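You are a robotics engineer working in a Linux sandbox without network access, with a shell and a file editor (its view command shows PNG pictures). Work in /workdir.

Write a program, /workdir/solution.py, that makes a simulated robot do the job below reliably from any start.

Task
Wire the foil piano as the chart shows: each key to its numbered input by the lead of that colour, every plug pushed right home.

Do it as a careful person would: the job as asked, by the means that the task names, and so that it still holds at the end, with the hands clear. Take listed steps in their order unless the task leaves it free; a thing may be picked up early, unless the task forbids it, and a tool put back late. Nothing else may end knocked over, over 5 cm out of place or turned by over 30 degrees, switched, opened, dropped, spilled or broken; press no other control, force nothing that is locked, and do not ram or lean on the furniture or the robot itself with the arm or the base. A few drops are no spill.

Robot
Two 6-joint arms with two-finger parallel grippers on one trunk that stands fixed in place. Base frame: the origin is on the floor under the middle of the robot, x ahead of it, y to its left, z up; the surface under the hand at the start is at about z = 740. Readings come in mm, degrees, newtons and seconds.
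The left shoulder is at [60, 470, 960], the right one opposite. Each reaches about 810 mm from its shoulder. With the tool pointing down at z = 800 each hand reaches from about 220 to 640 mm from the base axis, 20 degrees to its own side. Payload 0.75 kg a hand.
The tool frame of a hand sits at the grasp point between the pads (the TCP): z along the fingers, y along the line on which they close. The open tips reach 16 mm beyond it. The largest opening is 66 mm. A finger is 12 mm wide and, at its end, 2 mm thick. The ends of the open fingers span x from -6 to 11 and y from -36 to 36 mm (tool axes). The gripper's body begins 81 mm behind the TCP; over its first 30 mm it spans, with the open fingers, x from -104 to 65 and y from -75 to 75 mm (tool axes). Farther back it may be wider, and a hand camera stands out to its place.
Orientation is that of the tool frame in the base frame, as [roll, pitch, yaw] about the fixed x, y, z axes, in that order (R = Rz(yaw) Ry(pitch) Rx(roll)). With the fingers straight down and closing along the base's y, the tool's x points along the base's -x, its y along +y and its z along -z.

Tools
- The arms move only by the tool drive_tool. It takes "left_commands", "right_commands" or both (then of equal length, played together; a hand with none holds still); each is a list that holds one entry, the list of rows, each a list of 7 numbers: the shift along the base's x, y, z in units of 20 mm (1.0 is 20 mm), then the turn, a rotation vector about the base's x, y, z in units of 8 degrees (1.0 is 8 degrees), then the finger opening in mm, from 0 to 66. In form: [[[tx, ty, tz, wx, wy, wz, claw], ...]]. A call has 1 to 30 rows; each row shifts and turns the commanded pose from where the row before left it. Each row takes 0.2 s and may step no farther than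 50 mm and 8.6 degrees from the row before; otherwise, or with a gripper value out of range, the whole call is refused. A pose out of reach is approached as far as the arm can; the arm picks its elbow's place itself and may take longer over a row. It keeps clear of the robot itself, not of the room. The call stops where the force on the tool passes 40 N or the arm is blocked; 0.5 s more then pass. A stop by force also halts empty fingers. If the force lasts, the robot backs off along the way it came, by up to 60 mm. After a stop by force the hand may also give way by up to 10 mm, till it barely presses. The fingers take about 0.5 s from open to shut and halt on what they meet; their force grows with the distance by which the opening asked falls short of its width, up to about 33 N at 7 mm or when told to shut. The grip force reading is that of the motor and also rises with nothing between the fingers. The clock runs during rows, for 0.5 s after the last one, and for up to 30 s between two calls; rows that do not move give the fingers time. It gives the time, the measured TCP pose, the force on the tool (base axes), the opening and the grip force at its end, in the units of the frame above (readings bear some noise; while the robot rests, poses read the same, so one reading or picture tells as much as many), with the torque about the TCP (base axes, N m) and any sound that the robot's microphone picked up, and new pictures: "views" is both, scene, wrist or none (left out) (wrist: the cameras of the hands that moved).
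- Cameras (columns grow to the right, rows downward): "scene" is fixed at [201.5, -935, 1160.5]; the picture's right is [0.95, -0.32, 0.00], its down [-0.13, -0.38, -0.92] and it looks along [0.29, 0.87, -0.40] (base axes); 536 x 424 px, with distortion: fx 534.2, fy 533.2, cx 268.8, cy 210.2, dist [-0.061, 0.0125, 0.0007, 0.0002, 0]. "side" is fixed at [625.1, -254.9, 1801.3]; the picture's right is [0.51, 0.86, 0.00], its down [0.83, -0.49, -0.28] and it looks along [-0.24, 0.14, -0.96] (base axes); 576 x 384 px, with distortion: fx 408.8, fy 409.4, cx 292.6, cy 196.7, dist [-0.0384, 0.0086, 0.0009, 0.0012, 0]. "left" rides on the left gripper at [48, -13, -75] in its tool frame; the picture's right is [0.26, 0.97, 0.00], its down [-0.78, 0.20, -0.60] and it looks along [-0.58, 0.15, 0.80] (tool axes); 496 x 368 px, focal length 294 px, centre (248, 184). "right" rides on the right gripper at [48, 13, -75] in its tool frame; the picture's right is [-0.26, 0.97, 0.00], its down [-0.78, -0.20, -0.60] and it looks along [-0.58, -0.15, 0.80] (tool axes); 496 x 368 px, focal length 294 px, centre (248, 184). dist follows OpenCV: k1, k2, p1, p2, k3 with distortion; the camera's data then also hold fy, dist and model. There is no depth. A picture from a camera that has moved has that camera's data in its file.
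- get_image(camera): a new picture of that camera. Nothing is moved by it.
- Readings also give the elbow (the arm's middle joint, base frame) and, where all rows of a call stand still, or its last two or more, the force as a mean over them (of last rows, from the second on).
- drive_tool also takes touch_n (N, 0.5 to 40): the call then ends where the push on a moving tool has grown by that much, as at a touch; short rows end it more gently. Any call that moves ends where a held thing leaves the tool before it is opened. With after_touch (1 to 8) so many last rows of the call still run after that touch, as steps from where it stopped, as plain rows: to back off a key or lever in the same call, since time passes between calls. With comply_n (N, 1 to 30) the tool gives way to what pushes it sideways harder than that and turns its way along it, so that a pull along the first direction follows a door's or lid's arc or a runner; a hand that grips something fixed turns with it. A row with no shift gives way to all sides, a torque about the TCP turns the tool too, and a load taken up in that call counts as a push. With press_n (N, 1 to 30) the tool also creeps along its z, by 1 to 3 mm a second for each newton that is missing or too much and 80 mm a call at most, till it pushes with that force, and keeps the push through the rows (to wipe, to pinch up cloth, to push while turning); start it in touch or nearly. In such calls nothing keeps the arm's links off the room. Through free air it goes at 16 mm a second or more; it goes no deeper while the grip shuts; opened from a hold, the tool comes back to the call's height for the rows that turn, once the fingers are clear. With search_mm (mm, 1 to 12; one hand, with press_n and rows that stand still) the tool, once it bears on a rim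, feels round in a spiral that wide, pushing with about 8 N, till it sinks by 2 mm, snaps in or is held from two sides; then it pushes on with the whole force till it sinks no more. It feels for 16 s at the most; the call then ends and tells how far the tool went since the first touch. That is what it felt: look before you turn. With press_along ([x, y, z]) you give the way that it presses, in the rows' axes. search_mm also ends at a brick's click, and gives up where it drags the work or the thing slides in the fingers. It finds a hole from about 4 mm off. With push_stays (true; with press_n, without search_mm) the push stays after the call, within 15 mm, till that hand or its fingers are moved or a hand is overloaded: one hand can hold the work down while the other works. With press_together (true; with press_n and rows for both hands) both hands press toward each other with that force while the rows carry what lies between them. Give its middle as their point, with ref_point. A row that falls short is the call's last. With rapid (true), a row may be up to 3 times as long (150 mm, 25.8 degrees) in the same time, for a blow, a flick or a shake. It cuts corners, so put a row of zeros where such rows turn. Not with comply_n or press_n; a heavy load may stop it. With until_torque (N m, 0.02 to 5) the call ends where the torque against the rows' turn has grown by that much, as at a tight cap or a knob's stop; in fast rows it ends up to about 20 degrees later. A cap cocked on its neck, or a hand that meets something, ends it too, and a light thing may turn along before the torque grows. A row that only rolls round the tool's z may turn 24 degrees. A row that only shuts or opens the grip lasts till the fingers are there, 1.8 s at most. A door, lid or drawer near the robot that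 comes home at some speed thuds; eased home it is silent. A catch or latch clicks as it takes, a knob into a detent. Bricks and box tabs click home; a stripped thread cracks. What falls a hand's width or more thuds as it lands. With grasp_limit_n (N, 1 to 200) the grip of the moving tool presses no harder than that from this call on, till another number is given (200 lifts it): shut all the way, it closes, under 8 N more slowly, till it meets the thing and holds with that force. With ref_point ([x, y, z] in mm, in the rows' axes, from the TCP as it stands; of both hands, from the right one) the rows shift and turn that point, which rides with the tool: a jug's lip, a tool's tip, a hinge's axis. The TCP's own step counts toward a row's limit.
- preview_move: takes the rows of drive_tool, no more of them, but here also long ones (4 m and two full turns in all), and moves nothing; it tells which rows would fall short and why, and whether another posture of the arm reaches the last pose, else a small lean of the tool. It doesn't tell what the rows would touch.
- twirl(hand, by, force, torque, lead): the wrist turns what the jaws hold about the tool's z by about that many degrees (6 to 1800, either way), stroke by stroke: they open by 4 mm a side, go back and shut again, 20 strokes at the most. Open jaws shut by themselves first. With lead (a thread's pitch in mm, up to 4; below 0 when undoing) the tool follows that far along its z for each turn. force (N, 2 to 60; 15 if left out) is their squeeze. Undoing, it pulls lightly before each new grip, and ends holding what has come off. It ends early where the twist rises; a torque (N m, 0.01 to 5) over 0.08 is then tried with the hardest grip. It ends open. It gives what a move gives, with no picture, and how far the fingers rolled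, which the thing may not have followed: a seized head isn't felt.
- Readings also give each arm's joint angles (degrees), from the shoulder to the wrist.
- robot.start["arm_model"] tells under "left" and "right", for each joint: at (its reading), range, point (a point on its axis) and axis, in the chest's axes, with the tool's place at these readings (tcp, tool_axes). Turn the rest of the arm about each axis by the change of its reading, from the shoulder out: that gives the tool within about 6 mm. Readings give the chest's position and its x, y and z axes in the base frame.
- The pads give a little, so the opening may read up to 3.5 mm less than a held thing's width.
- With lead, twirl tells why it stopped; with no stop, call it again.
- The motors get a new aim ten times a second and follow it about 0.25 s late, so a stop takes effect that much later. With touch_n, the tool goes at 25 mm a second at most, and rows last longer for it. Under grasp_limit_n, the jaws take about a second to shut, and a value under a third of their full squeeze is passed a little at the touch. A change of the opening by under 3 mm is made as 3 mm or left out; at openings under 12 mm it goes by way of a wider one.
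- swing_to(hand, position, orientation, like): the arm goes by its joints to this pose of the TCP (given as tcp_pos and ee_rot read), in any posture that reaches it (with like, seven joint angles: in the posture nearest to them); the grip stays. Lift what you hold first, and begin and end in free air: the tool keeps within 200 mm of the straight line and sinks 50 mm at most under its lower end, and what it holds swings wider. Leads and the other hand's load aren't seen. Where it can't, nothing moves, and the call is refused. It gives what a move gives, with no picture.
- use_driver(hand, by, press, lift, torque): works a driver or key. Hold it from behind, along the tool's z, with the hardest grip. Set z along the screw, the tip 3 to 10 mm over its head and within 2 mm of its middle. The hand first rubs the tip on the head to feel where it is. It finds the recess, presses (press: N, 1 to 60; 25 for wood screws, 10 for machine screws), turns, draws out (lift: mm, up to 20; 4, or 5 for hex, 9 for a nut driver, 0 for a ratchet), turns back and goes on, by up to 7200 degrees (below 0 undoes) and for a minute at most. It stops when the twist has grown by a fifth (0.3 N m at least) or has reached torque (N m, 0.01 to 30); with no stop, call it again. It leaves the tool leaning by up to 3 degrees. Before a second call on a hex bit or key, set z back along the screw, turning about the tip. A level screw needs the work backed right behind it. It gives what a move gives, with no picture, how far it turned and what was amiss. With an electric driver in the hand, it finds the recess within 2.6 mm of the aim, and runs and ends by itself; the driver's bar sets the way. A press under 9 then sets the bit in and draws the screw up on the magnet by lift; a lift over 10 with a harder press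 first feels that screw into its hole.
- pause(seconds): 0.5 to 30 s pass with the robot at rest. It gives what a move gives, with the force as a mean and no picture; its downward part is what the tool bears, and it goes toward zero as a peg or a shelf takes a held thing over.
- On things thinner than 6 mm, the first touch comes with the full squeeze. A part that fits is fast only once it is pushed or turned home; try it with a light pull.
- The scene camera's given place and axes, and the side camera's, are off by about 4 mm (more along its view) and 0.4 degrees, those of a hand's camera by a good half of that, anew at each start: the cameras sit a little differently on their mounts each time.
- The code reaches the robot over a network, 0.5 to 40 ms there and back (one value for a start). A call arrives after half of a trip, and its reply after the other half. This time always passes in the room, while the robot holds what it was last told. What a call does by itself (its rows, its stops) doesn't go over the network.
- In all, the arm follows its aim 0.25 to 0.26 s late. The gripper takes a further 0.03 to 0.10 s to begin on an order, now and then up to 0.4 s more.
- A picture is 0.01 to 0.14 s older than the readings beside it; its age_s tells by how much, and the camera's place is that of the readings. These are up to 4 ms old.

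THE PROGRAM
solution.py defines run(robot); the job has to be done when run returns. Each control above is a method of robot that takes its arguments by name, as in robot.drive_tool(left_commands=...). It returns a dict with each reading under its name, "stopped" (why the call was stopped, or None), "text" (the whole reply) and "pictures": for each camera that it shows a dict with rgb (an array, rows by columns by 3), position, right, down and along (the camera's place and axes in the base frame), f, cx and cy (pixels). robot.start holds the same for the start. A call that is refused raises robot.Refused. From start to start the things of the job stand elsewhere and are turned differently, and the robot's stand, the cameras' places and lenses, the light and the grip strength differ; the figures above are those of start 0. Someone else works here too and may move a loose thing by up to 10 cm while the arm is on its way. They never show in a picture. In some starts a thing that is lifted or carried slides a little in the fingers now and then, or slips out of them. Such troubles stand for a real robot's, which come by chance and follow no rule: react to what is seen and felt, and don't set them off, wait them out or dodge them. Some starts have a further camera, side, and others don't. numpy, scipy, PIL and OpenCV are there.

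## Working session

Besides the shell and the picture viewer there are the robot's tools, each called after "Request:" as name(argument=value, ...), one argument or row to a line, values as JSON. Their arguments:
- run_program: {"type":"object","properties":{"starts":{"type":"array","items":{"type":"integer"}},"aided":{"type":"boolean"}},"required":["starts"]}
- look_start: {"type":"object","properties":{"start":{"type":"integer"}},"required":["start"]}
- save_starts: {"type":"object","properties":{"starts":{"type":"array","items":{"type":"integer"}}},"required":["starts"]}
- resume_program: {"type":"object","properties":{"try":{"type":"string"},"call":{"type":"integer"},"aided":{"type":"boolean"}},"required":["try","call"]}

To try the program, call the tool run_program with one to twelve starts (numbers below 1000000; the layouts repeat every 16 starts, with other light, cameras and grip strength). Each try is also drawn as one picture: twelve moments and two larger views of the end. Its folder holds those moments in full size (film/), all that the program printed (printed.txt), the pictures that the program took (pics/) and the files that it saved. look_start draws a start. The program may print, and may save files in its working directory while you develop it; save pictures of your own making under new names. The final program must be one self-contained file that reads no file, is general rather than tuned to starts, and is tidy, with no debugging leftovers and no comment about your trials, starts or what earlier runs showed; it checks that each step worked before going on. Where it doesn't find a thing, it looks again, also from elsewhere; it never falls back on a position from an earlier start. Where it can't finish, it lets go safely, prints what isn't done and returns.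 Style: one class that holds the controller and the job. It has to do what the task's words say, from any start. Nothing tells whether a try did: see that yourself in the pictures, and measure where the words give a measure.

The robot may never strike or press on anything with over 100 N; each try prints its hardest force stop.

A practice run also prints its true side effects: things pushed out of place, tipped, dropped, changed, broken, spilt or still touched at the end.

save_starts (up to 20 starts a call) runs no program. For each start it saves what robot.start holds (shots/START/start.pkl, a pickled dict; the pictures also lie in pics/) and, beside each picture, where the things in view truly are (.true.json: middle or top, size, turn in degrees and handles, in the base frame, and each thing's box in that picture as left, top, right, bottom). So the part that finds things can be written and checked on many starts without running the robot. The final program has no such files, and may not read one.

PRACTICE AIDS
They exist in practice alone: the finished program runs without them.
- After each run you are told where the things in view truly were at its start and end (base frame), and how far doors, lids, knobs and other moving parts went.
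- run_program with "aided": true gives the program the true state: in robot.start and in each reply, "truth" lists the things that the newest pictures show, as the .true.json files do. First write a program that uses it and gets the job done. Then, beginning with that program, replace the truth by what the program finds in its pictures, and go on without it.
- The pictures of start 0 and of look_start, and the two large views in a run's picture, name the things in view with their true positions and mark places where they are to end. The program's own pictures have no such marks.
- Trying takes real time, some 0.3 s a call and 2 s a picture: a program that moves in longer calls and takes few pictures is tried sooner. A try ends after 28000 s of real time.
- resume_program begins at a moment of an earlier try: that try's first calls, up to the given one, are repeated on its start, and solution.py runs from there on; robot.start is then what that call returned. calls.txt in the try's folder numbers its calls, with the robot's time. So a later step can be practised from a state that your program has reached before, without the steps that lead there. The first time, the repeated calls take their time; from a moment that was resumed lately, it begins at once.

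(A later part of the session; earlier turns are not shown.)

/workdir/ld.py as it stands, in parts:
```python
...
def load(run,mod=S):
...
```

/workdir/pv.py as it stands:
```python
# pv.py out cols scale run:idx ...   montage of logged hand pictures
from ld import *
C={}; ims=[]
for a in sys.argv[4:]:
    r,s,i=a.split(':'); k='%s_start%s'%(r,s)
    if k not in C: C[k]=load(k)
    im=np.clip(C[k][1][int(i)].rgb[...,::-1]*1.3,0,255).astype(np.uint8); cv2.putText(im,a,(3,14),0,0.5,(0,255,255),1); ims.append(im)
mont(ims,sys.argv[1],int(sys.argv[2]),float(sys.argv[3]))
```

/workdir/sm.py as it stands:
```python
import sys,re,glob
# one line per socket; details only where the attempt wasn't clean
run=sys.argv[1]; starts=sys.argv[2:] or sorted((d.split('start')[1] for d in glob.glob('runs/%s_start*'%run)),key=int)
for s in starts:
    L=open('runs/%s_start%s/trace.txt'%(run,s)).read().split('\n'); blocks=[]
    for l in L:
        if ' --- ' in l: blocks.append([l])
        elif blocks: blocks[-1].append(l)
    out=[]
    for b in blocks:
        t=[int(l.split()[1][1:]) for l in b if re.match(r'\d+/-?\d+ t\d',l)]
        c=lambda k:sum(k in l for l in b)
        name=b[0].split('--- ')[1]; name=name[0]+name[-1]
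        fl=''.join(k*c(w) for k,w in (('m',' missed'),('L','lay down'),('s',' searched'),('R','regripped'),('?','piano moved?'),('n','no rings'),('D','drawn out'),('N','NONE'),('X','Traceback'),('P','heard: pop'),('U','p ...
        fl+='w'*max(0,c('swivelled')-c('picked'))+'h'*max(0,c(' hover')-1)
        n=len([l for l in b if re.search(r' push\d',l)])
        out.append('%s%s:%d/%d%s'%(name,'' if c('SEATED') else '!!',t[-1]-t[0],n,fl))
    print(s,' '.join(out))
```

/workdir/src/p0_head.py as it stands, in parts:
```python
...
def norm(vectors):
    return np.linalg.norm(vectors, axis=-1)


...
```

Request:
run_program(
  starts=[3000,3001,3002,3003,3004,3005,3006,3007,3008,3009,3010,3011],
  aided=true,
)

```text
start 3000: the program ran to its end; ended at 1672 s after 808 calls; force stops 0; side effects: none; picture: runs/029_start3000/film.png
truly, at the start (base frame, mm): red patch lead middle [476.0, 169.0, 743.0]; red plug middle [373.0, 208.0, 746.0], turned 79.0 degrees; red plug middle [366.0, 169.0, 746.0], turned 79.0 degrees; yellow patch lead middle [408.0, 97.0, 743.0]; yellow plug middle [300.0, 117.0, 746.0], turned 90.0 degrees; yellow plug middle [300.0, 77.0, 746.0], turned 90.0 degrees; green patch lead middle [449.0, 329.0, 743.0]; green plug middle [347.0, 289.0, 746.0], turned 122.0 degrees; green plug middle [368.0, 255.0, 746.0], turned 122.0 degrees; blue patch lead middle [533.0, -334.0, 743.0]; blue plug middle [437.0, -387.0, 746.0], turned 129.0 degrees; blue plug middle [462.0, -418.0, 746.0], turned 129.0 degrees; purple patch lead middle [435.0, -305.0, 743.0]; purple plug middle [325.0, -306.0, 746.0], turned 101.0 degrees; purple plug middle [333.0, -345.0, 746.0], turned 101.0 degrees; foil piano middle [444.0,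 -116.0, 766.0], turned -83.0 degrees
truly, at the end (base frame, mm): red patch lead middle [482.0, -44.0, 820.0]; red plug middle [421.0, -19.0, 792.0], turned 89.0 degrees; red plug middle [517.0, -58.0, 804.0], turned 165.0 degrees; yellow patch lead middle [449.0, -34.0, 811.0]; yellow plug middle [511.0, -8.0, 804.0], turned -99.0 degrees; yellow plug middle [427.0, -69.0, 792.0], turned 30.0 degrees; green patch lead middle [474.0, -75.0, 817.0]; green plug middle [432.0, -118.0, 792.0], turned 75.0 degrees; green plug middle [523.0, -107.0, 804.0], turned 127.0 degrees; blue patch lead middle [489.0, -198.0, 820.0]; blue plug middle [439.0, -168.0, 792.0], turned 109.0 degrees; blue plug middle [535.0, -207.0, 804.0], turned -142.0 degrees; purple patch lead middle [493.0, -161.0, 803.0]; purple plug middle [529.0, -157.0, 804.0], turned 20.0 degrees; purple plug middle [445.0, -218.0, 792.0], turned 74.0 degrees; small servo middle [316.0, -715.0, 756.0], turned -90.0 degrees
All ten plugs are home.
filled 10 heard {'snap'} calls 808 pics 140 cpu 102 clock 1671.9

start 3001: the program ran to its end; ended at 1848 s after 934 calls; force stops 0; side effects: none; picture: runs/029_start3001/film.png
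truly, at the start (base frame, mm): red patch lead middle [594.0, 245.0, 743.0]; red plug middle [512.0, 318.0, 746.0], turned 59.0 degrees; red plug middle [491.0, 284.0, 746.0], turned 59.0 degrees; yellow patch lead middle [484.0, 228.0, 743.0]; yellow plug middle [373.0, 245.0, 746.0], turned 101.0 degrees; yellow plug middle [381.0, 205.0, 746.0], turned 101.0 degrees; green patch lead middle [518.0, 440.0, 743.0]; green plug middle [412.0, 411.0, 746.0], turned 116.0 degrees; green plug middle [430.0, 375.0, 746.0], turned 116.0 degrees; blue patch lead middle [525.0, -240.0, 743.0]; blue plug middle [424.0, -283.0, 746.0], turned 123.0 degrees; blue plug middle [445.0, -316.0, 746.0], turned 123.0 degrees; purple patch lead middle [436.0, -237.0, 743.0]; purple plug middle [330.0, -207.0, 746.0], turned 84.0 degrees; purple plug middle [326.0, -247.0, 746.0], turned 84.0 degrees; foil piano middle [452.0, 4.0, 766.0], turned -85.0 degrees
truly, at the end (base frame, mm): red patch lead middle [508.0, 76.0, 817.0]; red plug middle [527.0, 61.0, 804.0], turned -29.0 degrees; red plug middle [432.0, 103.0, 792.0], turned 84.0 degrees; yellow patch lead middle [494.0, 51.0, 814.0]; yellow plug middle [436.0, 54.0, 792.0], turned 88.0 degrees; yellow plug middle [523.0, 111.0, 804.0], turned -179.0 degrees; green patch lead middle [455.0, 31.0, 829.0]; green plug middle [441.0, 4.0, 792.0], turned 82.0 degrees; green plug middle [531.0, 11.0, 804.0], turned -129.0 degrees; blue patch lead middle [519.0, -21.0, 825.0]; blue plug middle [539.0, -89.0, 804.0], turned 102.0 degrees; blue plug middle [445.0, -46.0, 792.0], turned -135.0 degrees; purple patch lead middle [501.0, -13.0, 814.0]; purple plug middle [535.0, -39.0, 804.0], turned 155.0 degrees; purple plug middle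 [449.0, -96.0, 792.0], turned 97.0 degrees; small servo middle [366.0, -615.0, 756.0], turned -90.0 degrees
All ten plugs are home.
filled 10 heard {'snap'} calls 934 pics 161 cpu 117 clock 1848.3

start 3002: the program ran to its end; ended at 2217 s after 1091 calls; force stops 0; side effects: none; picture: runs/029_start3002/film.png
truly, at the start (base frame, mm): red patch lead middle [511.0, 229.0, 743.0]; red plug middle [403.0, 213.0, 746.0], turned 109.0 degrees; red plug middle [415.0, 175.0, 746.0], turned 109.0 degrees; yellow patch lead middle [380.0, 87.0, 743.0]; yellow plug middle [278.0, 128.0, 746.0], turned 79.0 degrees; yellow plug middle [270.0, 89.0, 746.0], turned 79.0 degrees; green patch lead middle [416.0, 376.0, 743.0]; green plug middle [309.0, 351.0, 746.0], turned 114.0 degrees; green plug middle [325.0, 314.0, 746.0], turned 114.0 degrees; blue patch lead middle [558.0, -417.0, 743.0]; blue plug middle [452.0, -443.0, 746.0], turned 114.0 degrees; blue plug middle [468.0, -480.0, 746.0], turned 114.0 degrees; purple patch lead middle [470.0, -350.0, 743.0]; purple plug middle [367.0, -312.0, 746.0], turned 80.0 degrees; purple plug middle [360.0, -352.0, 746.0], turned 80.0 degrees; foil piano middle [457.0, -115.0, 766.0], turned -80.0 degrees
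truly, at the end (base frame, mm): red patch lead middle [477.0, -6.0, 815.0]; red plug middle [426.0, -21.0, 792.0], turned 31.0 degrees; red plug middle [525.0, -54.0, 804.0], turned -159.0 degrees; yellow patch lead middle [457.0, -59.0, 809.0]; yellow plug middle [436.0, -70.0, 792.0], turned 50.0 degrees; yellow plug middle [516.0, -4.0, 804.0], turned 77.0 degrees; green patch lead middle [474.0, -68.0, 824.0]; green plug middle [444.0, -119.0, 792.0], turned 130.0 degrees; green plug middle [534.0, -103.0, 804.0], turned 146.0 degrees; blue patch lead middle [507.0, -175.0, 818.0]; blue plug middle [454.0, -168.0, 792.0], turned 106.0 degrees; blue plug middle [552.0, -201.0, 804.0], turned -106.0 degrees; purple patch lead middle [499.0, -137.0, 799.0]; purple plug middle [543.0, -152.0, 803.0], turned -161.0 degrees; purple plug middle [463.0, -217.0, 792.0], turned 98.0 degrees; small servo middle [316.0, -715.0, 756.0], turned -90.0 degrees
All ten plugs are home.
filled 10 heard {'snap'} calls 1091 pics 207 cpu 143 clock 2217.3

start 3003: the program ran to its end; ended at 1536 s after 741 calls; force stops 0; side effects: none; picture: runs/029_start3003/film.png
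truly, at the start (base frame, mm): red patch lead middle [497.0, 197.0, 743.0]; red plug middle [413.0, 267.0, 746.0], turned 61.0 degrees; red plug middle [393.0, 232.0, 746.0], turned 60.0 degrees; yellow patch lead middle [446.0, 124.0, 743.0]; yellow plug middle [343.0, 163.0, 746.0], turned 79.0 degrees; yellow plug middle [336.0, 124.0, 746.0], turned 79.0 degrees; green patch lead middle [392.0, 259.0, 743.0]; green plug middle [313.0, 335.0, 746.0], turned 57.0 degrees; green plug middle [291.0, 301.0, 746.0], turned 57.0 degrees; blue patch lead middle [385.0, -415.0, 743.0]; blue plug middle [277.0, -392.0, 746.0], turned 88.0 degrees; blue plug middle [276.0, -432.0, 746.0], turned 88.0 degrees; purple patch lead middle [397.0, -231.0, 743.0]; purple plug middle [292.0, -262.0, 746.0], turned 117.0 degrees; purple plug middle [310.0, -297.0, 746.0], turned 117.0 degrees; foil piano middle [396.0, -80.0, 767.0], turned -93.0 degrees
truly, at the end (base frame, mm): red patch lead middle [471.0, -18.0, 817.0]; red plug middle [389.0, 20.0, 792.0], turned 81.0 degrees; red plug middle [478.0, -34.0, 804.0], turned 94.0 degrees; yellow patch lead middle [438.0, 3.0, 808.0]; yellow plug middle [387.0, -30.0, 792.0], turned 93.0 degrees; yellow plug middle [480.0, 16.0, 804.0], turned 112.0 degrees; green patch lead middle [422.0, -49.0, 839.0]; green plug middle [476.0, -84.0, 804.0], turned -40.0 degrees; green plug middle [385.0, -80.0, 792.0], turned 19.0 degrees; blue patch lead middle [425.0, -158.0, 818.0]; blue plug middle [471.0, -184.0, 804.0], turned 75.0 degrees; blue plug middle [383.0, -130.0, 792.0], turned 81.0 degrees; purple patch lead middle [427.0, -157.0, 809.0]; purple plug middle [473.0, -134.0, 803.0], turned 66.0 degrees; purple plug middle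 [380.0, -180.0, 792.0], turned 79.0 degrees; small servo middle [266.0, -665.0, 756.0], turned -90.0 degrees
All ten plugs are home.
filled 10 heard {'snap'} calls 741 pics 128 cpu 97 clock 1535.8

start 3004: the program ran to its end; ended at 3604 s after 1860 calls; force stops 0; side effects: none; picture: runs/029_start3004/film.png
truly, at the start (base frame, mm): red patch lead middle [558.0, 281.0, 743.0]; red plug middle [444.0, 282.0, 746.0], turned 103.0 degrees; red plug middle [459.0, 244.0, 746.0], turned 95.0 degrees; yellow patch lead middle [412.0, 114.0, 743.0]; yellow plug middle [331.0, 189.0, 746.0], turned 58.0 degrees; yellow plug middle [310.0, 155.0, 746.0], turned 58.0 degrees; green patch lead middle [540.0, 331.0, 744.0]; green plug middle [442.0, 377.0, 746.0], turned 70.0 degrees; green plug middle [430.0, 338.0, 746.0], turned 78.0 degrees; blue patch lead middle [571.0, -322.0, 744.0]; blue plug middle [462.0, -321.0, 746.0], turned 103.0 degrees; blue plug middle [466.0, -363.0, 746.0], turned 100.0 degrees; purple patch lead middle [467.0, -307.0, 743.0]; purple plug middle [359.0, -287.0, 746.0], turned 90.0 degrees; purple plug middle [360.0, -327.0, 746.0], turned 90.0 degrees; foil piano middle [464.0, -52.0, 767.0], turned -94.0 degrees
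truly, at the end (base frame, mm): red patch lead middle [423.0, -46.0, 820.0]; red plug middle [369.0, -7.0, 792.0], turned 92.0 degrees; red plug middle [453.0, -67.0, 804.0], turned -110.0 degrees; yellow patch lead middle [399.0, -44.0, 804.0]; yellow plug middle [459.0, -18.0, 804.0], turned 58.0 degrees; yellow plug middle [363.0, -57.0, 792.0], turned -52.0 degrees; green patch lead middle [420.0, -117.0, 811.0]; green plug middle [447.0, -117.0, 804.0], turned 53.0 degrees; green plug middle [357.0, -107.0, 792.0], turned 6.0 degrees; blue patch lead middle [289.0, -248.0, 799.0]; blue plug middle [212.0, -294.0, 730.0], turned 121.0 degrees; blue plug middle [351.0, -156.0, 792.0], turned 79.0 degrees; purple patch lead middle [355.0, -220.0, 837.0]; purple plug middle [442.0, -167.0, 804.0], turned -68.0 degrees; purple plug middle [346.0, -206.0, 792.0], turned 99.0 degrees; foil piano middle [368.0, -108.0, 766.0], turned -97.0 degrees
filled 9 heard {'snap'} calls 1860 pics 319 cpu 256 clock 3604.0

start 3005: the program ran to its end; ended at 3018 s after 1475 calls; force stops 0; side effects: none; picture: runs/029_start3005/film.png
truly, at the start (base frame, mm): red patch lead middle [590.0, 178.0, 743.0]; red plug middle [501.0, 242.0, 746.0], turned 64.0 degrees; red plug middle [484.0, 206.0, 746.0], turned 64.0 degrees; yellow patch lead middle [475.0, 196.0, 744.0]; yellow plug middle [364.0, 201.0, 746.0], turned 105.0 degrees; yellow plug middle [375.0, 162.0, 746.0], turned 105.0 degrees; green patch lead middle [514.0, 384.0, 743.0]; green plug middle [407.0, 359.0, 746.0], turned 114.0 degrees; green plug middle [423.0, 322.0, 746.0], turned 114.0 degrees; blue patch lead middle [452.0, -402.0, 743.0]; blue plug middle [359.0, -343.0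, 746.0], turned 68.0 degrees; blue plug middle [344.0, -380.0, 746.0], turned 68.0 degrees; purple patch lead middle [581.0, -332.0, 743.0]; purple plug middle [482.0, -283.0, 746.0], turned 75.0 degrees; purple plug middle [471.0, -322.0, 746.0], turned 75.0 degrees; foil piano middle [482.0, -79.0, 766.0], turned -91.0 degrees
truly, at the end (base frame, mm): red patch lead middle [518.0, -47.0, 833.0]; red plug middle [463.0, 17.0, 792.0], turned 82.0 degrees; red plug middle [556.0, -29.0, 804.0], turned 91.0 degrees; yellow patch lead middle [513.0, 7.0, 827.0]; yellow plug middle [553.0, 21.0, 804.0], turned -129.0 degrees; yellow plug middle [465.0, -33.0, 792.0], turned -157.0 degrees; green patch lead middle [545.0, -64.0, 827.0]; green plug middle [467.0, -83.0, 792.0], turned 32.0 degrees; green plug middle [558.0, -79.0, 804.0], turned 96.0 degrees; blue patch lead middle [522.0, -161.0, 815.0]; blue plug middle [563.0, -179.0, 804.0], turned 13.0 degrees; blue plug middle [470.0, -133.0, 792.0], turned 68.0 degrees; purple patch lead middle [507.0, -188.0, 805.0]; purple plug middle [472.0, -183.0, 791.0], turned 100.0 degrees; purple plug middle [561.0, -129.0, 804.0], turned -37.0 degrees; small servo middle [366.0, -665.0, 756.0], turned -90.0 degrees
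All ten plugs are home.
filled 10 heard {'snap'} calls 1475 pics 279 cpu 210 clock 3017.7

start 3006: the program ran to its end; ended at 1799 s after 889 calls; force stops 0; side effects: none; picture: runs/029_start3006/film.png
truly, at the start (base frame, mm): red patch lead middle [532.0, 252.0, 743.0]; red plug middle [427.0, 284.0, 746.0], turned 83.0 degrees; red plug middle [422.0, 244.0, 746.0], turned 83.0 degrees; yellow patch lead middle [399.0, 209.0, 743.0]; yellow plug middle [294.0, 244.0, 746.0], turned 85.0 degrees; yellow plug middle [290.0, 204.0, 746.0], turned 85.0 degrees; green patch lead middle [399.0, 335.0, 743.0]; green plug middle [313.0, 401.0, 746.0], turned 60.0 degrees; green plug middle [293.0, 367.0, 746.0], turned 60.0 degrees; blue patch lead middle [574.0, -351.0, 743.0]; blue plug middle [469.0, -319.0, 746.0], turned 83.0 degrees; blue plug middle [464.0, -359.0, 746.0], turned 83.0 degrees; purple patch lead middle [410.0, -199.0, 743.0]; purple plug middle [301.0, -184.0, 746.0], turned 93.0 degrees; purple plug middle [303.0, -224.0, 746.0], turned 93.0 degrees; foil piano middle [408.0, -18.0, 766.0], turned -89.0 degrees
truly, at the end (base frame, mm): red patch lead middle [446.0, 31.0, 805.0]; red plug middle [396.0, 82.0, 792.0], turned 80.0 degrees; red plug middle [488.0, 34.0, 804.0], turned 96.0 degrees; yellow patch lead middle [422.0, 46.0, 812.0]; yellow plug middle [397.0, 32.0, 792.0], turned 107.0 degrees; yellow plug middle [487.0, 84.0, 804.0], turned 148.0 degrees; green patch lead middle [452.0, 6.0, 825.0]; green plug middle [489.0, -16.0, 804.0], turned -105.0 degrees; green plug middle [398.0, -17.0, 792.0], turned -91.0 degrees; blue patch lead middle [462.0, -58.0, 821.0]; blue plug middle [490.0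, -116.0, 804.0], turned 46.0 degrees; blue plug middle [398.0, -68.0, 792.0], turned 96.0 degrees; purple patch lead middle [456.0, -61.0, 808.0]; purple plug middle [489.0, -66.0, 804.0], turned 46.0 degrees; purple plug middle [399.0, -118.0, 792.0], turned 94.0 degrees; small servo middle [316.0, -615.0, 756.0], turned -90.0 degrees
All ten plugs are home.
filled 10 heard {'snap'} calls 889 pics 164 cpu 115 clock 1798.6

start 3007: the program ran to its end; ended at 1659 s after 821 calls; force stops 0; side effects: none; picture: runs/029_start3007/film.png
truly, at the start (base frame, mm): red patch lead middle [508.0, 291.0, 743.0]; red plug middle [404.0, 328.0, 746.0], turned 81.0 degrees; red plug middle [398.0, 289.0, 746.0], turned 81.0 degrees; yellow patch lead middle [414.0, 249.0, 743.0]; yellow plug middle [301.0, 255.0, 746.0], turned 112.0 degrees; yellow plug middle [316.0, 218.0, 746.0], turned 112.0 degrees; green patch lead middle [439.0, 474.0, 743.0]; green plug middle [335.0, 438.0, 746.0], turned 119.0 degrees; green plug middle [354.0, 404.0, 746.0], turned 119.0 degrees; blue patch lead middle [488.0, -254.0, 743.0]; blue plug middle [383.0, -288.0, 746.0], turned 118.0 degrees; blue plug middle [402.0, -323.0, 746.0], turned 118.0 degrees; purple patch lead middle [541.0, -190.0, 744.0]; purple plug middle [430.0, -169.0, 746.0], turned 90.0 degrees; purple plug middle [435.0, -211.0, 746.0], turned 89.0 degrees; foil piano middle [435.0, 3.0, 766.0], turned -86.0 degrees
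truly, at the end (base frame, mm): red patch lead middle [453.0, 58.0, 812.0]; red plug middle [510.0, 60.0, 804.0], turned 9.0 degrees; red plug middle [415.0, 100.0, 792.0], turned 101.0 degrees; yellow patch lead middle [458.0, 83.0, 812.0]; yellow plug middle [420.0, 50.0, 792.0], turned 81.0 degrees; yellow plug middle [505.0, 109.0, 804.0], turned -119.0 degrees; green patch lead middle [470.0, 24.0, 834.0]; green plug middle [425.0, 1.0, 792.0], turned 98.0 degrees; green plug middle [515.0, 10.0, 804.0], turned 71.0 degrees; blue patch lead middle [466.0, -72.0, 822.0]; blue plug middle [525.0, -90.0, 804.0], turned -49.0 degrees; blue plug middle [430.0, -49.0, 792.0], turned 91.0 degrees; purple patch lead middle [516.0, -107.0, 822.0]; purple plug middle [520.0, -40.0, 804.0], turned 44.0 degrees; purple plug middle [435.0, -99.0, 792.0], turned 75.0 degrees; small servo middle [316.0, -615.0, 756.0], turned -90.0 degrees
All ten plugs are home.
filled 10 heard {'snap'} calls 821 pics 156 cpu 112 clock 1659.2

start 3008: the program ran to its end; ended at 2710 s after 1390 calls; force stops 0; side effects: none; picture: runs/029_start3008/film.png
truly, at the start (base frame, mm): red patch lead middle [581.0, 135.0, 743.0]; red plug middle [478.0, 173.0, 746.0], turned 80.0 degrees; red plug middle [471.0, 134.0, 746.0], turned 80.0 degrees; yellow patch lead middle [452.0, 32.0, 743.0]; yellow plug middle [359.0, 89.0, 746.0], turned 69.0 degrees; yellow plug middle [344.0, 52.0, 746.0], turned 69.0 degrees; green patch lead middle [443.0, 263.0, 743.0]; green plug middle [338.0, 231.0, 746.0], turned 117.0 degrees; green plug middle [356.0, 196.0, 746.0], turned 117.0 degrees; blue patch lead middle [544.0, -499.0, 743.0]; blue plug middle [451.0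, -439.0, 746.0], turned 67.0 degrees; blue plug middle [436.0, -475.0, 746.0], turned 67.0 degrees; purple patch lead middle [485.0, -388.0, 743.0]; purple plug middle [375.0, -386.0, 746.0], turned 99.0 degrees; purple plug middle [382.0, -425.0, 746.0], turned 99.0 degrees; foil piano middle [509.0, -148.0, 767.0], turned -84.0 degrees
truly, at the end (base frame, mm): red patch lead middle [556.0, -119.0, 817.0]; red plug middle [606.0, -94.0, 802.0], turned -125.0 degrees; red plug middle [490.0, -48.0, 792.0], turned -87.0 degrees; yellow patch lead middle [546.0, -50.0, 800.0]; yellow plug middle [581.0, -40.0, 804.0], turned -67.0 degrees; yellow plug middle [494.0, -98.0, 792.0], turned 72.0 degrees; green patch lead middle [533.0, -124.0, 806.0]; green plug middle [590.0, -139.0, 804.0], turned -33.0 degrees; green plug middle [499.0, -148.0, 792.0], turned 69.0 degrees; blue patch lead middle [548.0, -206.0, 817.0]; blue plug middle [598.0, -239.0, 804.0], turned 37.0 degrees; blue plug middle [503.0, -197.0, 792.0], turned 76.0 degrees; purple patch lead middle [556.0, -200.0, 807.0]; purple plug middle [594.0, -189.0, 804.0], turned 64.0 degrees; purple plug middle [508.0, -247.0, 792.0], turned 66.0 degrees; small servo middle [366.0, -765.0, 756.0], turned -90.0 degrees
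Not done: no plug is seen to be home in socket 2
filled 9 heard set() calls 1390 pics 226 cpu 159 clock 2709.7

start 3009: the program ran to its end; ended at 1740 s after 874 calls; force stops 0; side effects: none; picture: runs/029_start3009/film.png
truly, at the start (base frame, mm): red patch lead middle [569.0, 294.0, 744.0]; red plug middle [462.0, 306.0, 749.0], turned 95.0 degrees; red plug middle [461.0, 262.0, 746.0], turned 100.0 degrees; yellow patch lead middle [407.0, 287.0, 743.0]; yellow plug middle [301.0, 256.0, 746.0], turned 117.0 degrees; yellow plug middle [319.0, 220.0, 746.0], turned 117.0 degrees; green patch lead middle [555.0, 400.0, 743.0]; green plug middle [454.0, 415.0, 746.0], turned 89.0 degrees; green plug middle [440.0, 379.0, 746.0], turned 98.0 degrees; blue patch lead middle [555.0, -301.0, 743.0]; blue plug middle [449.0, -270.0, 746.0], turned 84.0 degrees; blue plug middle [445.0, -310.0, 746.0], turned 84.0 degrees; purple patch lead middle [527.0, -229.0, 743.0]; purple plug middle [426.0, -185.0, 746.0], turned 77.0 degrees; purple plug middle [417.0, -224.0, 746.0], turned 77.0 degrees; foil piano middle [403.0, -1.0, 766.0], turned -94.0 degrees
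truly, at the end (base frame, mm): red patch lead middle [434.0, 43.0, 807.0]; red plug middle [400.0, 99.0, 792.0], turned 110.0 degrees; red plug middle [487.0, 43.0, 804.0], turned 107.0 degrees; yellow patch lead middle [447.0, 71.0, 805.0]; yellow plug middle [396.0, 49.0, 792.0], turned 86.0 degrees; yellow plug middle [490.0, 93.0, 804.0], turned 122.0 degrees; green patch lead middle [430.0, -19.0, 818.0]; green plug middle [483.0, -7.0, 804.0], turned -101.0 degrees; green plug middle [392.0, -1.0, 792.0], turned -38.0 degrees; blue patch lead middle [438.0, -58.0, 805.0]; blue plug middle [476.0, -107.0, 804.0], turned 66.0 degrees; blue plug middle [389.0, -51.0, 792.0], turned 77.0 degrees; purple patch lead middle [469.0, -123.0, 815.0]; purple plug middle [480.0, -57.0, 804.0], turned 48.0 degrees; purple plug middle [385.0, -100.0, 792.0], turned 64.0 degrees; small servo middle [316.0, -615.0, 756.0], turned -90.0 degrees
All ten plugs are home.
filled 10 heard {'snap'} calls 874 pics 146 cpu 103 clock 1740.3

start 3010: the program ran to its end; ended at 2096 s after 999 calls; force stops 0; side effects: none; picture: runs/029_start3010/film.png
truly, at the start (base frame, mm): red patch lead middle [457.0, 213.0, 743.0]; red plug middle [350.0, 194.0, 746.0], turned 113.0 degrees; red plug middle [362.0, 155.0, 746.0], turned 112.0 degrees; yellow patch lead middle [514.0, 9.0, 743.0]; yellow plug middle [406.0, 32.0, 746.0], turned 89.0 degrees; yellow plug middle [405.0, -8.0, 746.0], turned 89.0 degrees; green patch lead middle [534.0, 279.0, 744.0]; green plug middle [423.0, 287.0, 746.0], turned 97.0 degrees; green plug middle [430.0, 240.0, 747.0], turned 101.0 degrees; blue patch lead middle [444.0, -517.0, 744.0]; blue plug middle [346.0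, -466.0, 746.0], turned 74.0 degrees; blue plug middle [334.0, -505.0, 746.0], turned 72.0 degrees; purple patch lead middle [388.0, -447.0, 743.0]; purple plug middle [301.0, -372.0, 746.0], turned 59.0 degrees; purple plug middle [289.0, -412.0, 746.0], turned 56.0 degrees; foil piano middle [438.0, -179.0, 766.0], turned -87.0 degrees
truly, at the end (base frame, mm): red patch lead middle [473.0, -129.0, 809.0]; red plug middle [516.0, -126.0, 804.0], turned -88.0 degrees; red plug middle [422.0, -80.0, 792.0], turned 33.0 degrees; yellow patch lead middle [477.0, -107.0, 820.0]; yellow plug middle [513.0, -76.0, 804.0], turned -63.0 degrees; yellow plug middle [425.0, -130.0, 792.0], turned 72.0 degrees; green patch lead middle [495.0, -130.0, 832.0]; green plug middle [427.0, -180.0, 792.0], turned 100.0 degrees; green plug middle [518.0, -176.0, 803.0], turned 136.0 degrees; blue patch lead middle [467.0, -255.0, 834.0]; blue plug middle [522.0, -276.0, 804.0], turned 64.0 degrees; blue plug middle [429.0, -230.0, 792.0], turned 70.0 degrees; purple patch lead middle [482.0, -231.0, 803.0]; purple plug middle [520.0, -226.0, 804.0], turned 28.0 degrees; purple plug middle [431.0, -280.0, 792.0], turned 83.0 degrees; small servo middle [316.0, -765.0, 756.0], turned -90.0 degrees
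All ten plugs are home.
filled 10 heard {'snap'} calls 999 pics 181 cpu 131 clock 2095.6

start 3011: the program ran to its end; ended at 1492 s after 754 calls; force stops 0; side effects: none; picture: runs/029_start3011/film.png
truly, at the start (base frame, mm): red patch lead middle [434.0, 254.0, 743.0]; red plug middle [326.0, 276.0, 746.0], turned 89.0 degrees; red plug middle [325.0, 236.0, 746.0], turned 89.0 degrees; yellow patch lead middle [431.0, 129.0, 743.0]; yellow plug middle [341.0, 191.0, 746.0], turned 65.0 degrees; yellow plug middle [324.0, 155.0, 746.0], turned 64.0 degrees; green patch lead middle [525.0, 373.0, 743.0]; green plug middle [415.0, 360.0, 746.0], turned 107.0 degrees; green plug middle [427.0, 322.0, 746.0], turned 107.0 degrees; blue patch lead middle [430.0, -311.0, 743.0]; blue plug middle [323.0, -332.0, 746.0], turned 115.0 degrees; blue plug middle [336.0, -370.0, 746.0], turned 111.0 degrees; purple patch lead middle [450.0, -233.0, 743.0]; purple plug middle [331.0, -243.0, 746.0], turned 104.0 degrees; purple plug middle [360.0, -272.0, 746.0], turned 99.0 degrees; foil piano middle [423.0, -64.0, 767.0], turned -85.0 degrees
truly, at the end (base frame, mm): red patch lead middle [488.0, -6.0, 827.0]; red plug middle [404.0, 34.0, 791.0], turned 101.0 degrees; red plug middle [498.0, -10.0, 804.0], turned 84.0 degrees; yellow patch lead middle [486.0, -27.0, 825.0]; yellow plug middle [407.0, -16.0, 792.0], turned 99.0 degrees; yellow plug middle [495.0, 40.0, 804.0], turned 130.0 degrees; green patch lead middle [448.0, -37.0, 823.0]; green plug middle [411.0, -66.0, 792.0], turned 98.0 degrees; green plug middle [502.0, -60.0, 804.0], turned 86.0 degrees; blue patch lead middle [457.0, -130.0, 825.0]; blue plug middle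 [508.0, -160.0, 804.0], turned 3.0 degrees; blue plug middle [414.0, -116.0, 792.0], turned 99.0 degrees; purple patch lead middle [479.0, -99.0, 821.0]; purple plug middle [417.0, -166.0, 792.0], turned 92.0 degrees; purple plug middle [505.0, -110.0, 804.0], turned -122.0 degrees; small servo middle [316.0, -665.0, 756.0], turned -90.0 degrees
All ten plugs are home.
filled 10 heard {'snap'} calls 754 pics 132 cpu 94 clock 1492.1
```

```bash
cd /workdir; python sm.py 029 | cut -c1-330; grep -n "FAULT\|moved?\|find piano\|---" runs/029_start3004/trace.txt | cut -c1-120 | head -40; python - <<'EOF'
import pickle,numpy as np
st,L=pickle.load(open('/workdir/runs/029_start3004/log.pkl','rb')); last=None
for v in L:
    for t in v['truth'] or []:
        if 'piano' in t['name']:
            c=np.array(t['centre'][:2])
            if last is None or np.linalg.norm(c-last)>3: print(v['n'],c,t['yaw'],end='; '); last=c
EOF
```

```text
3000 pG:95/8s p4:108/10s~ yD:343/12Lssss?@hhh y1:138/10s rC:95/10 r2:135/13s bF:141/11s b5:105/11s gE:174/10Ls g3:179/11s
3001 pG:112/7s p4:245/10mLs?~@ yD:121/10 y1:100/7s rC:102/10 r2:309/49sssRRRnnNUhh bF:109/9 b5:226/16sR%~ gE:118/12 g3:246/7Ls
3002 pG:105/10 p4!!:206/0RNN%@ p4:244/9Ls?N yD:230/10Ls~~ y1:122/10s rC:275/10Lssshh r2:214/9Ls bF:103/10s b5:100/9 gE:173/11Ls g3:234/8L~ aC:37/7R
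3003 yD:117/8s y1:112/12s pG:103/5sD p4:92/8 rC:120/8s~ r2:110/11s~ bF:239/11sss?~~@hh b5:96/7s gE:182/10Ls g3:192/10Ls~
3004 yD:376/10LLss?DN%~@wwhh y1:455/5LLLsss?NNNP~~wwhhhh pG:108/8s p4:184/8s% bF:94/10 b5!!:331/0mmmLR??PU%% bF:50/10 b5!!:155/0mmm rC:282/16LsRNN%h r2:158/19R gE:170/10L g3:443/9LLL~wwwh aC:66/14RR yD:128/10s b5!!:434/0mLLLLNN~~ww
3005 pG:163/11% p4!!:253/0RPU% pG:55/9s p4:118/12s yD:277/19Lsh y1!!:162/0RRNN@ y1!!:208/0mmm bF:119/12s?~ b5:162/10L rC:118/10s r2:260/9LLs~~~ gE:163/9Ls~ g3:187/8Ls y1!!:103/0RPU yD:52/10s? y1!!:80/0 y1!!:85/0RPU yD:63/10s y1:215/12L
3006 pG:149/10ss?D~@h p4:104/7s yD:128/8s y1!!:182/0RPU% yD:61/11s y1:122/7s rC:98/8 r2:93/5s~ bF:105/8 b5:93/8~ gE:107/8~ g3:380/18LLRww
3007 pG:99/9 p4:92/3s% yD:103/6 y1:100/10 bF:144/9s%~ b5!!:103/0RPU bF:58/11s b5:172/11Ls rC:222/10L?@ww r2:115/9~ gE:119/11s g3:164/6s
3008 yD:130/11sD y1:161/7Ls pG:118/10s p4:108/8s rC:158/8% r2!!:355/0mmmR?nNPU%@ rC:100/27sR r2!!:109/0% bF:116/9s b5:94/8 gE:367/39LsssRRRPUhh g3:116/7s r2:441/2mLLRN~~~www a2!!:65/0RN
3009 pG:105/10 p4:110/11s yD:124/12s~ y1:124/10s bF:105/7 b5:99/13 rC:122/13s r2:94/10 gE:492/57LsssRRR?nU%~~@hh g3:200/11s
3010 yD:107/9 y1:159/7Ls~ pG:105/9s p4:93/10s bF:106/10s b5:453/26LsR?nnnN%~@wh rC:181/12Ls r2:402/13sRNN%%~hh gE:173/10Ls~ g3:135/10s
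3011 pG:107/8sD p4:134/10s yD:124/10sD~ y1:104/11s bF:113/10s b5:114/8s rC:114/11s~ r2:133/9ssN~h gE:179/12ss?@h g3:203/14LsR%
3:68/29 t149 --- yellow D
20:113/37 t256 FAULT drop at [-48.5  47.  890.3]
24:120/39 t267 FAULT shift [21.  -4.9  2.1]
38:199/49 t423    piano moved? [-20.9   4.9  -2.3] [0, 1, 3, 6, 7, 8, 9, 17, 18, 19]
43:212/52 t451 FAULT loose
68:255/57 t525 --- yellow 1
84:334/69 t678    piano moved? [-34.5  -1.6   9.5] [3, 4, 5, 6, 7, 15, 16, 17]
105:404/86 t821 FAULT loose
114:442/92 t900 FAULT loose
140:484/99 t980 --- purple G
167:538/107 t1088 --- purple 4
172:554/110 t1123 FAULT drop at [-177.3  -61.   886.3]
200:632/129 t1272 --- blue F
227:681/137 t1366 --- blue 5
235:712/142 t1434 FAULT drop at [ -87.4  -99.8 1012.1]
236:716/143 t1443    piano moved? [-45.4 -45.5  -6.4] [6, 7, 9, 17, 18, 19]
247:759/150 t1530    piano moved? [-17.1 -11.2  -4.9] [2, 6, 7, 9, 10, 11, 17, 18, 19]
253:781/154 t1568 FAULT drop at [-177.6 -101.   851. ]
278:854/165 t1703 --- blue F
301:885/170 t1753 --- blue 5
318:978/176 t1911 --- red C
328:1009/182 t1984 FAULT drop at [-12.1 100.1 834.3]
374:1119/196 t2197 --- red 2
418:1205/208 t2355 --- green E
448:1290/218 t2525 --- green 3
475:1433/242 t2799 FAULT loose
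535:1523/261 t2968 --- again C
562:1565/265 t3034 --- yellow D
591:1627/274 t3162 --- blue 5
606:1719/293 t3353 FAULT loose
615:1752/298 t3419 FAULT loose
0 [464. -52.] -94.0; 66 [430. -53.] -85.0; 142 [388. -93.] -90.0; 143 [384. -97.] -92.0; 146 [ 367. -109.] -97.0; 
```

```bash
cd /workdir && sed -n '68,84p;227,247p' runs/029_start3004/trace.txt | grep -v "push\|track" | cut -c1-175; python pv.py /tmp/a.png 4 0.7 029:3004:59 029:3004:63 029:3004:65 029:3004:66 029:3004:139 029:3004:141 029:3004:142 029:3004:143
```

```text
255/57 t525 --- yellow 1
266/62 t545 examined r q 0.95 at [ -8.9  -2.  785.6] yaw -142 slope -4 | err [ 0.4 -1.4 -0.5] tilt 86 true 90
270/62 t553    lowered by 2.3 raised -0.6 aside 0
272/62 t557 lay down right [-106.3   50.   773.8] yaw -180.0 lean 85.6
289/64 t596 examined l q 0.79 at [-116.2   48.   769.5] yaw -180 slope -11 | err [-1.4 -1.   0.1] tilt 79 true 90
294/64 t604    lowered by 1.8 raised 5.5 aside 0
296/64 t607    hoist [ -75.  100. 1060.]
297/64 t607    drive None ['heard: pop']
299/65 t615 picked l q 0.87 lean 90.9 mid [ 4.8  0.6 10.5] op 11.2 | err [ 2.7 -1.5  0.3] tilt 104 true 103 piano [465.0, -52.0] -4.0
306/65 t628    swivel blocked 11.7
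308/66 t630 swivelled l q 0.89 lean 101.3 mid [5.1 0.4 9.5] op 10.9 | err [-52.3 -28.5  -0.2] tilt 63 true 61
312/66 t636    swivel blocked 15.5
314/67 t638 swivelled l q 0.89 lean 102.0 mid [5.1 0.5 9.7] op 10.9 | err [-51.4 -29.4   0. ] tilt 64 true 62
323/67 t650    swivel blocked 10.2
325/68 t652 swivelled l q 0.84 lean 107.4 mid [5.1 0.5 8.1] op 10.9 | err [-51.4 -30.3   0.2] tilt 69 true 68
325/68 t652 lay down left [-64.9 179.8 758. ] yaw 112.6 lean 107.4
334/69 t678    piano moved? [-34.5  -1.6   9.5] [3, 4, 5, 6, 7, 15, 16, 17]
681/137 t1366 --- blue 5
686/139 t1378 examined r q 1.00 at [ -51.8 -166.   752.1] yaw -90 slope -7 | err [-0.  -0.9  1.8] tilt 83 true 70
694/139 t1394    lowered by 2.6 raised 6.1 aside 0
695/139 t1396    missed 0.0 14.1
701/141 t1410 examined r q 0.89 at [ -54.3 -163.9  753. ] yaw -94 slope -4 | err [ 0.1 -1.   1.9] tilt 86 true 67
707/141 t1423    lowered by 2.8 raised 7.0 aside 0
709/141 t1426    hoist [ -75. -100. 1060.]
711/142 t1432 picked r q 0.68 lean 70.0 mid [10.3  0.2 11.7] op 11.2 | err [-47.8 -36.6   0.7] tilt 67 true 73 piano [388.0, -93.0] 0.0
712/142 t1434 FAULT drop at [ -87.4  -99.8 1012.1]
716/143 t1443    piano moved? [-45.4 -45.5  -6.4] [6, 7, 9, 17, 18, 19]
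721/145 t1455 examined r q 0.66 at [  -2.3 -167.6  742.5] yaw 78 slope 7 | err [-5.7  0.3 -7.3] tilt 97 true 70
725/145 t1462    lowered by 3.0 raised -3.5 aside 0
727/145 t1465    hoist [ -75. -100. 1060.]
730/146 t1476 picked r q 0.89 lean 58.9 mid [ 8.6  0.2 12.9] op 10.9 | err [-22.3  -8.2   1.7] tilt 59 true 59 piano [367.0, -109.0] -7.0
734/146 t1485    swivel blocked 17.2
736/147 t1487 swivelled r q 0.95 lean 56.3 mid [ 9.3  0.3 12. ] op 10.9 | err [-21.6   4.6   0.3] tilt 18 true 22
743/147 t1500    limit 3 aim 30 swivel end [-0.8  0.5  0.5] (-100, 0)
748/149 t1506 swivelled r q 0.92 lean -7.8 mid [ 2.7 -0.  14.4] op 10.9 | err [-20.3   3.8   1.1] tilt 38 true 41
748/149 t1506 lay down right [-123.5 -223.1  756.5] yaw -102.3 lean -7.8
759/150 t1530    piano moved? [-17.1 -11.2  -4.9] [2, 6, 7, 9, 10, 11, 17, 18, 19]
```

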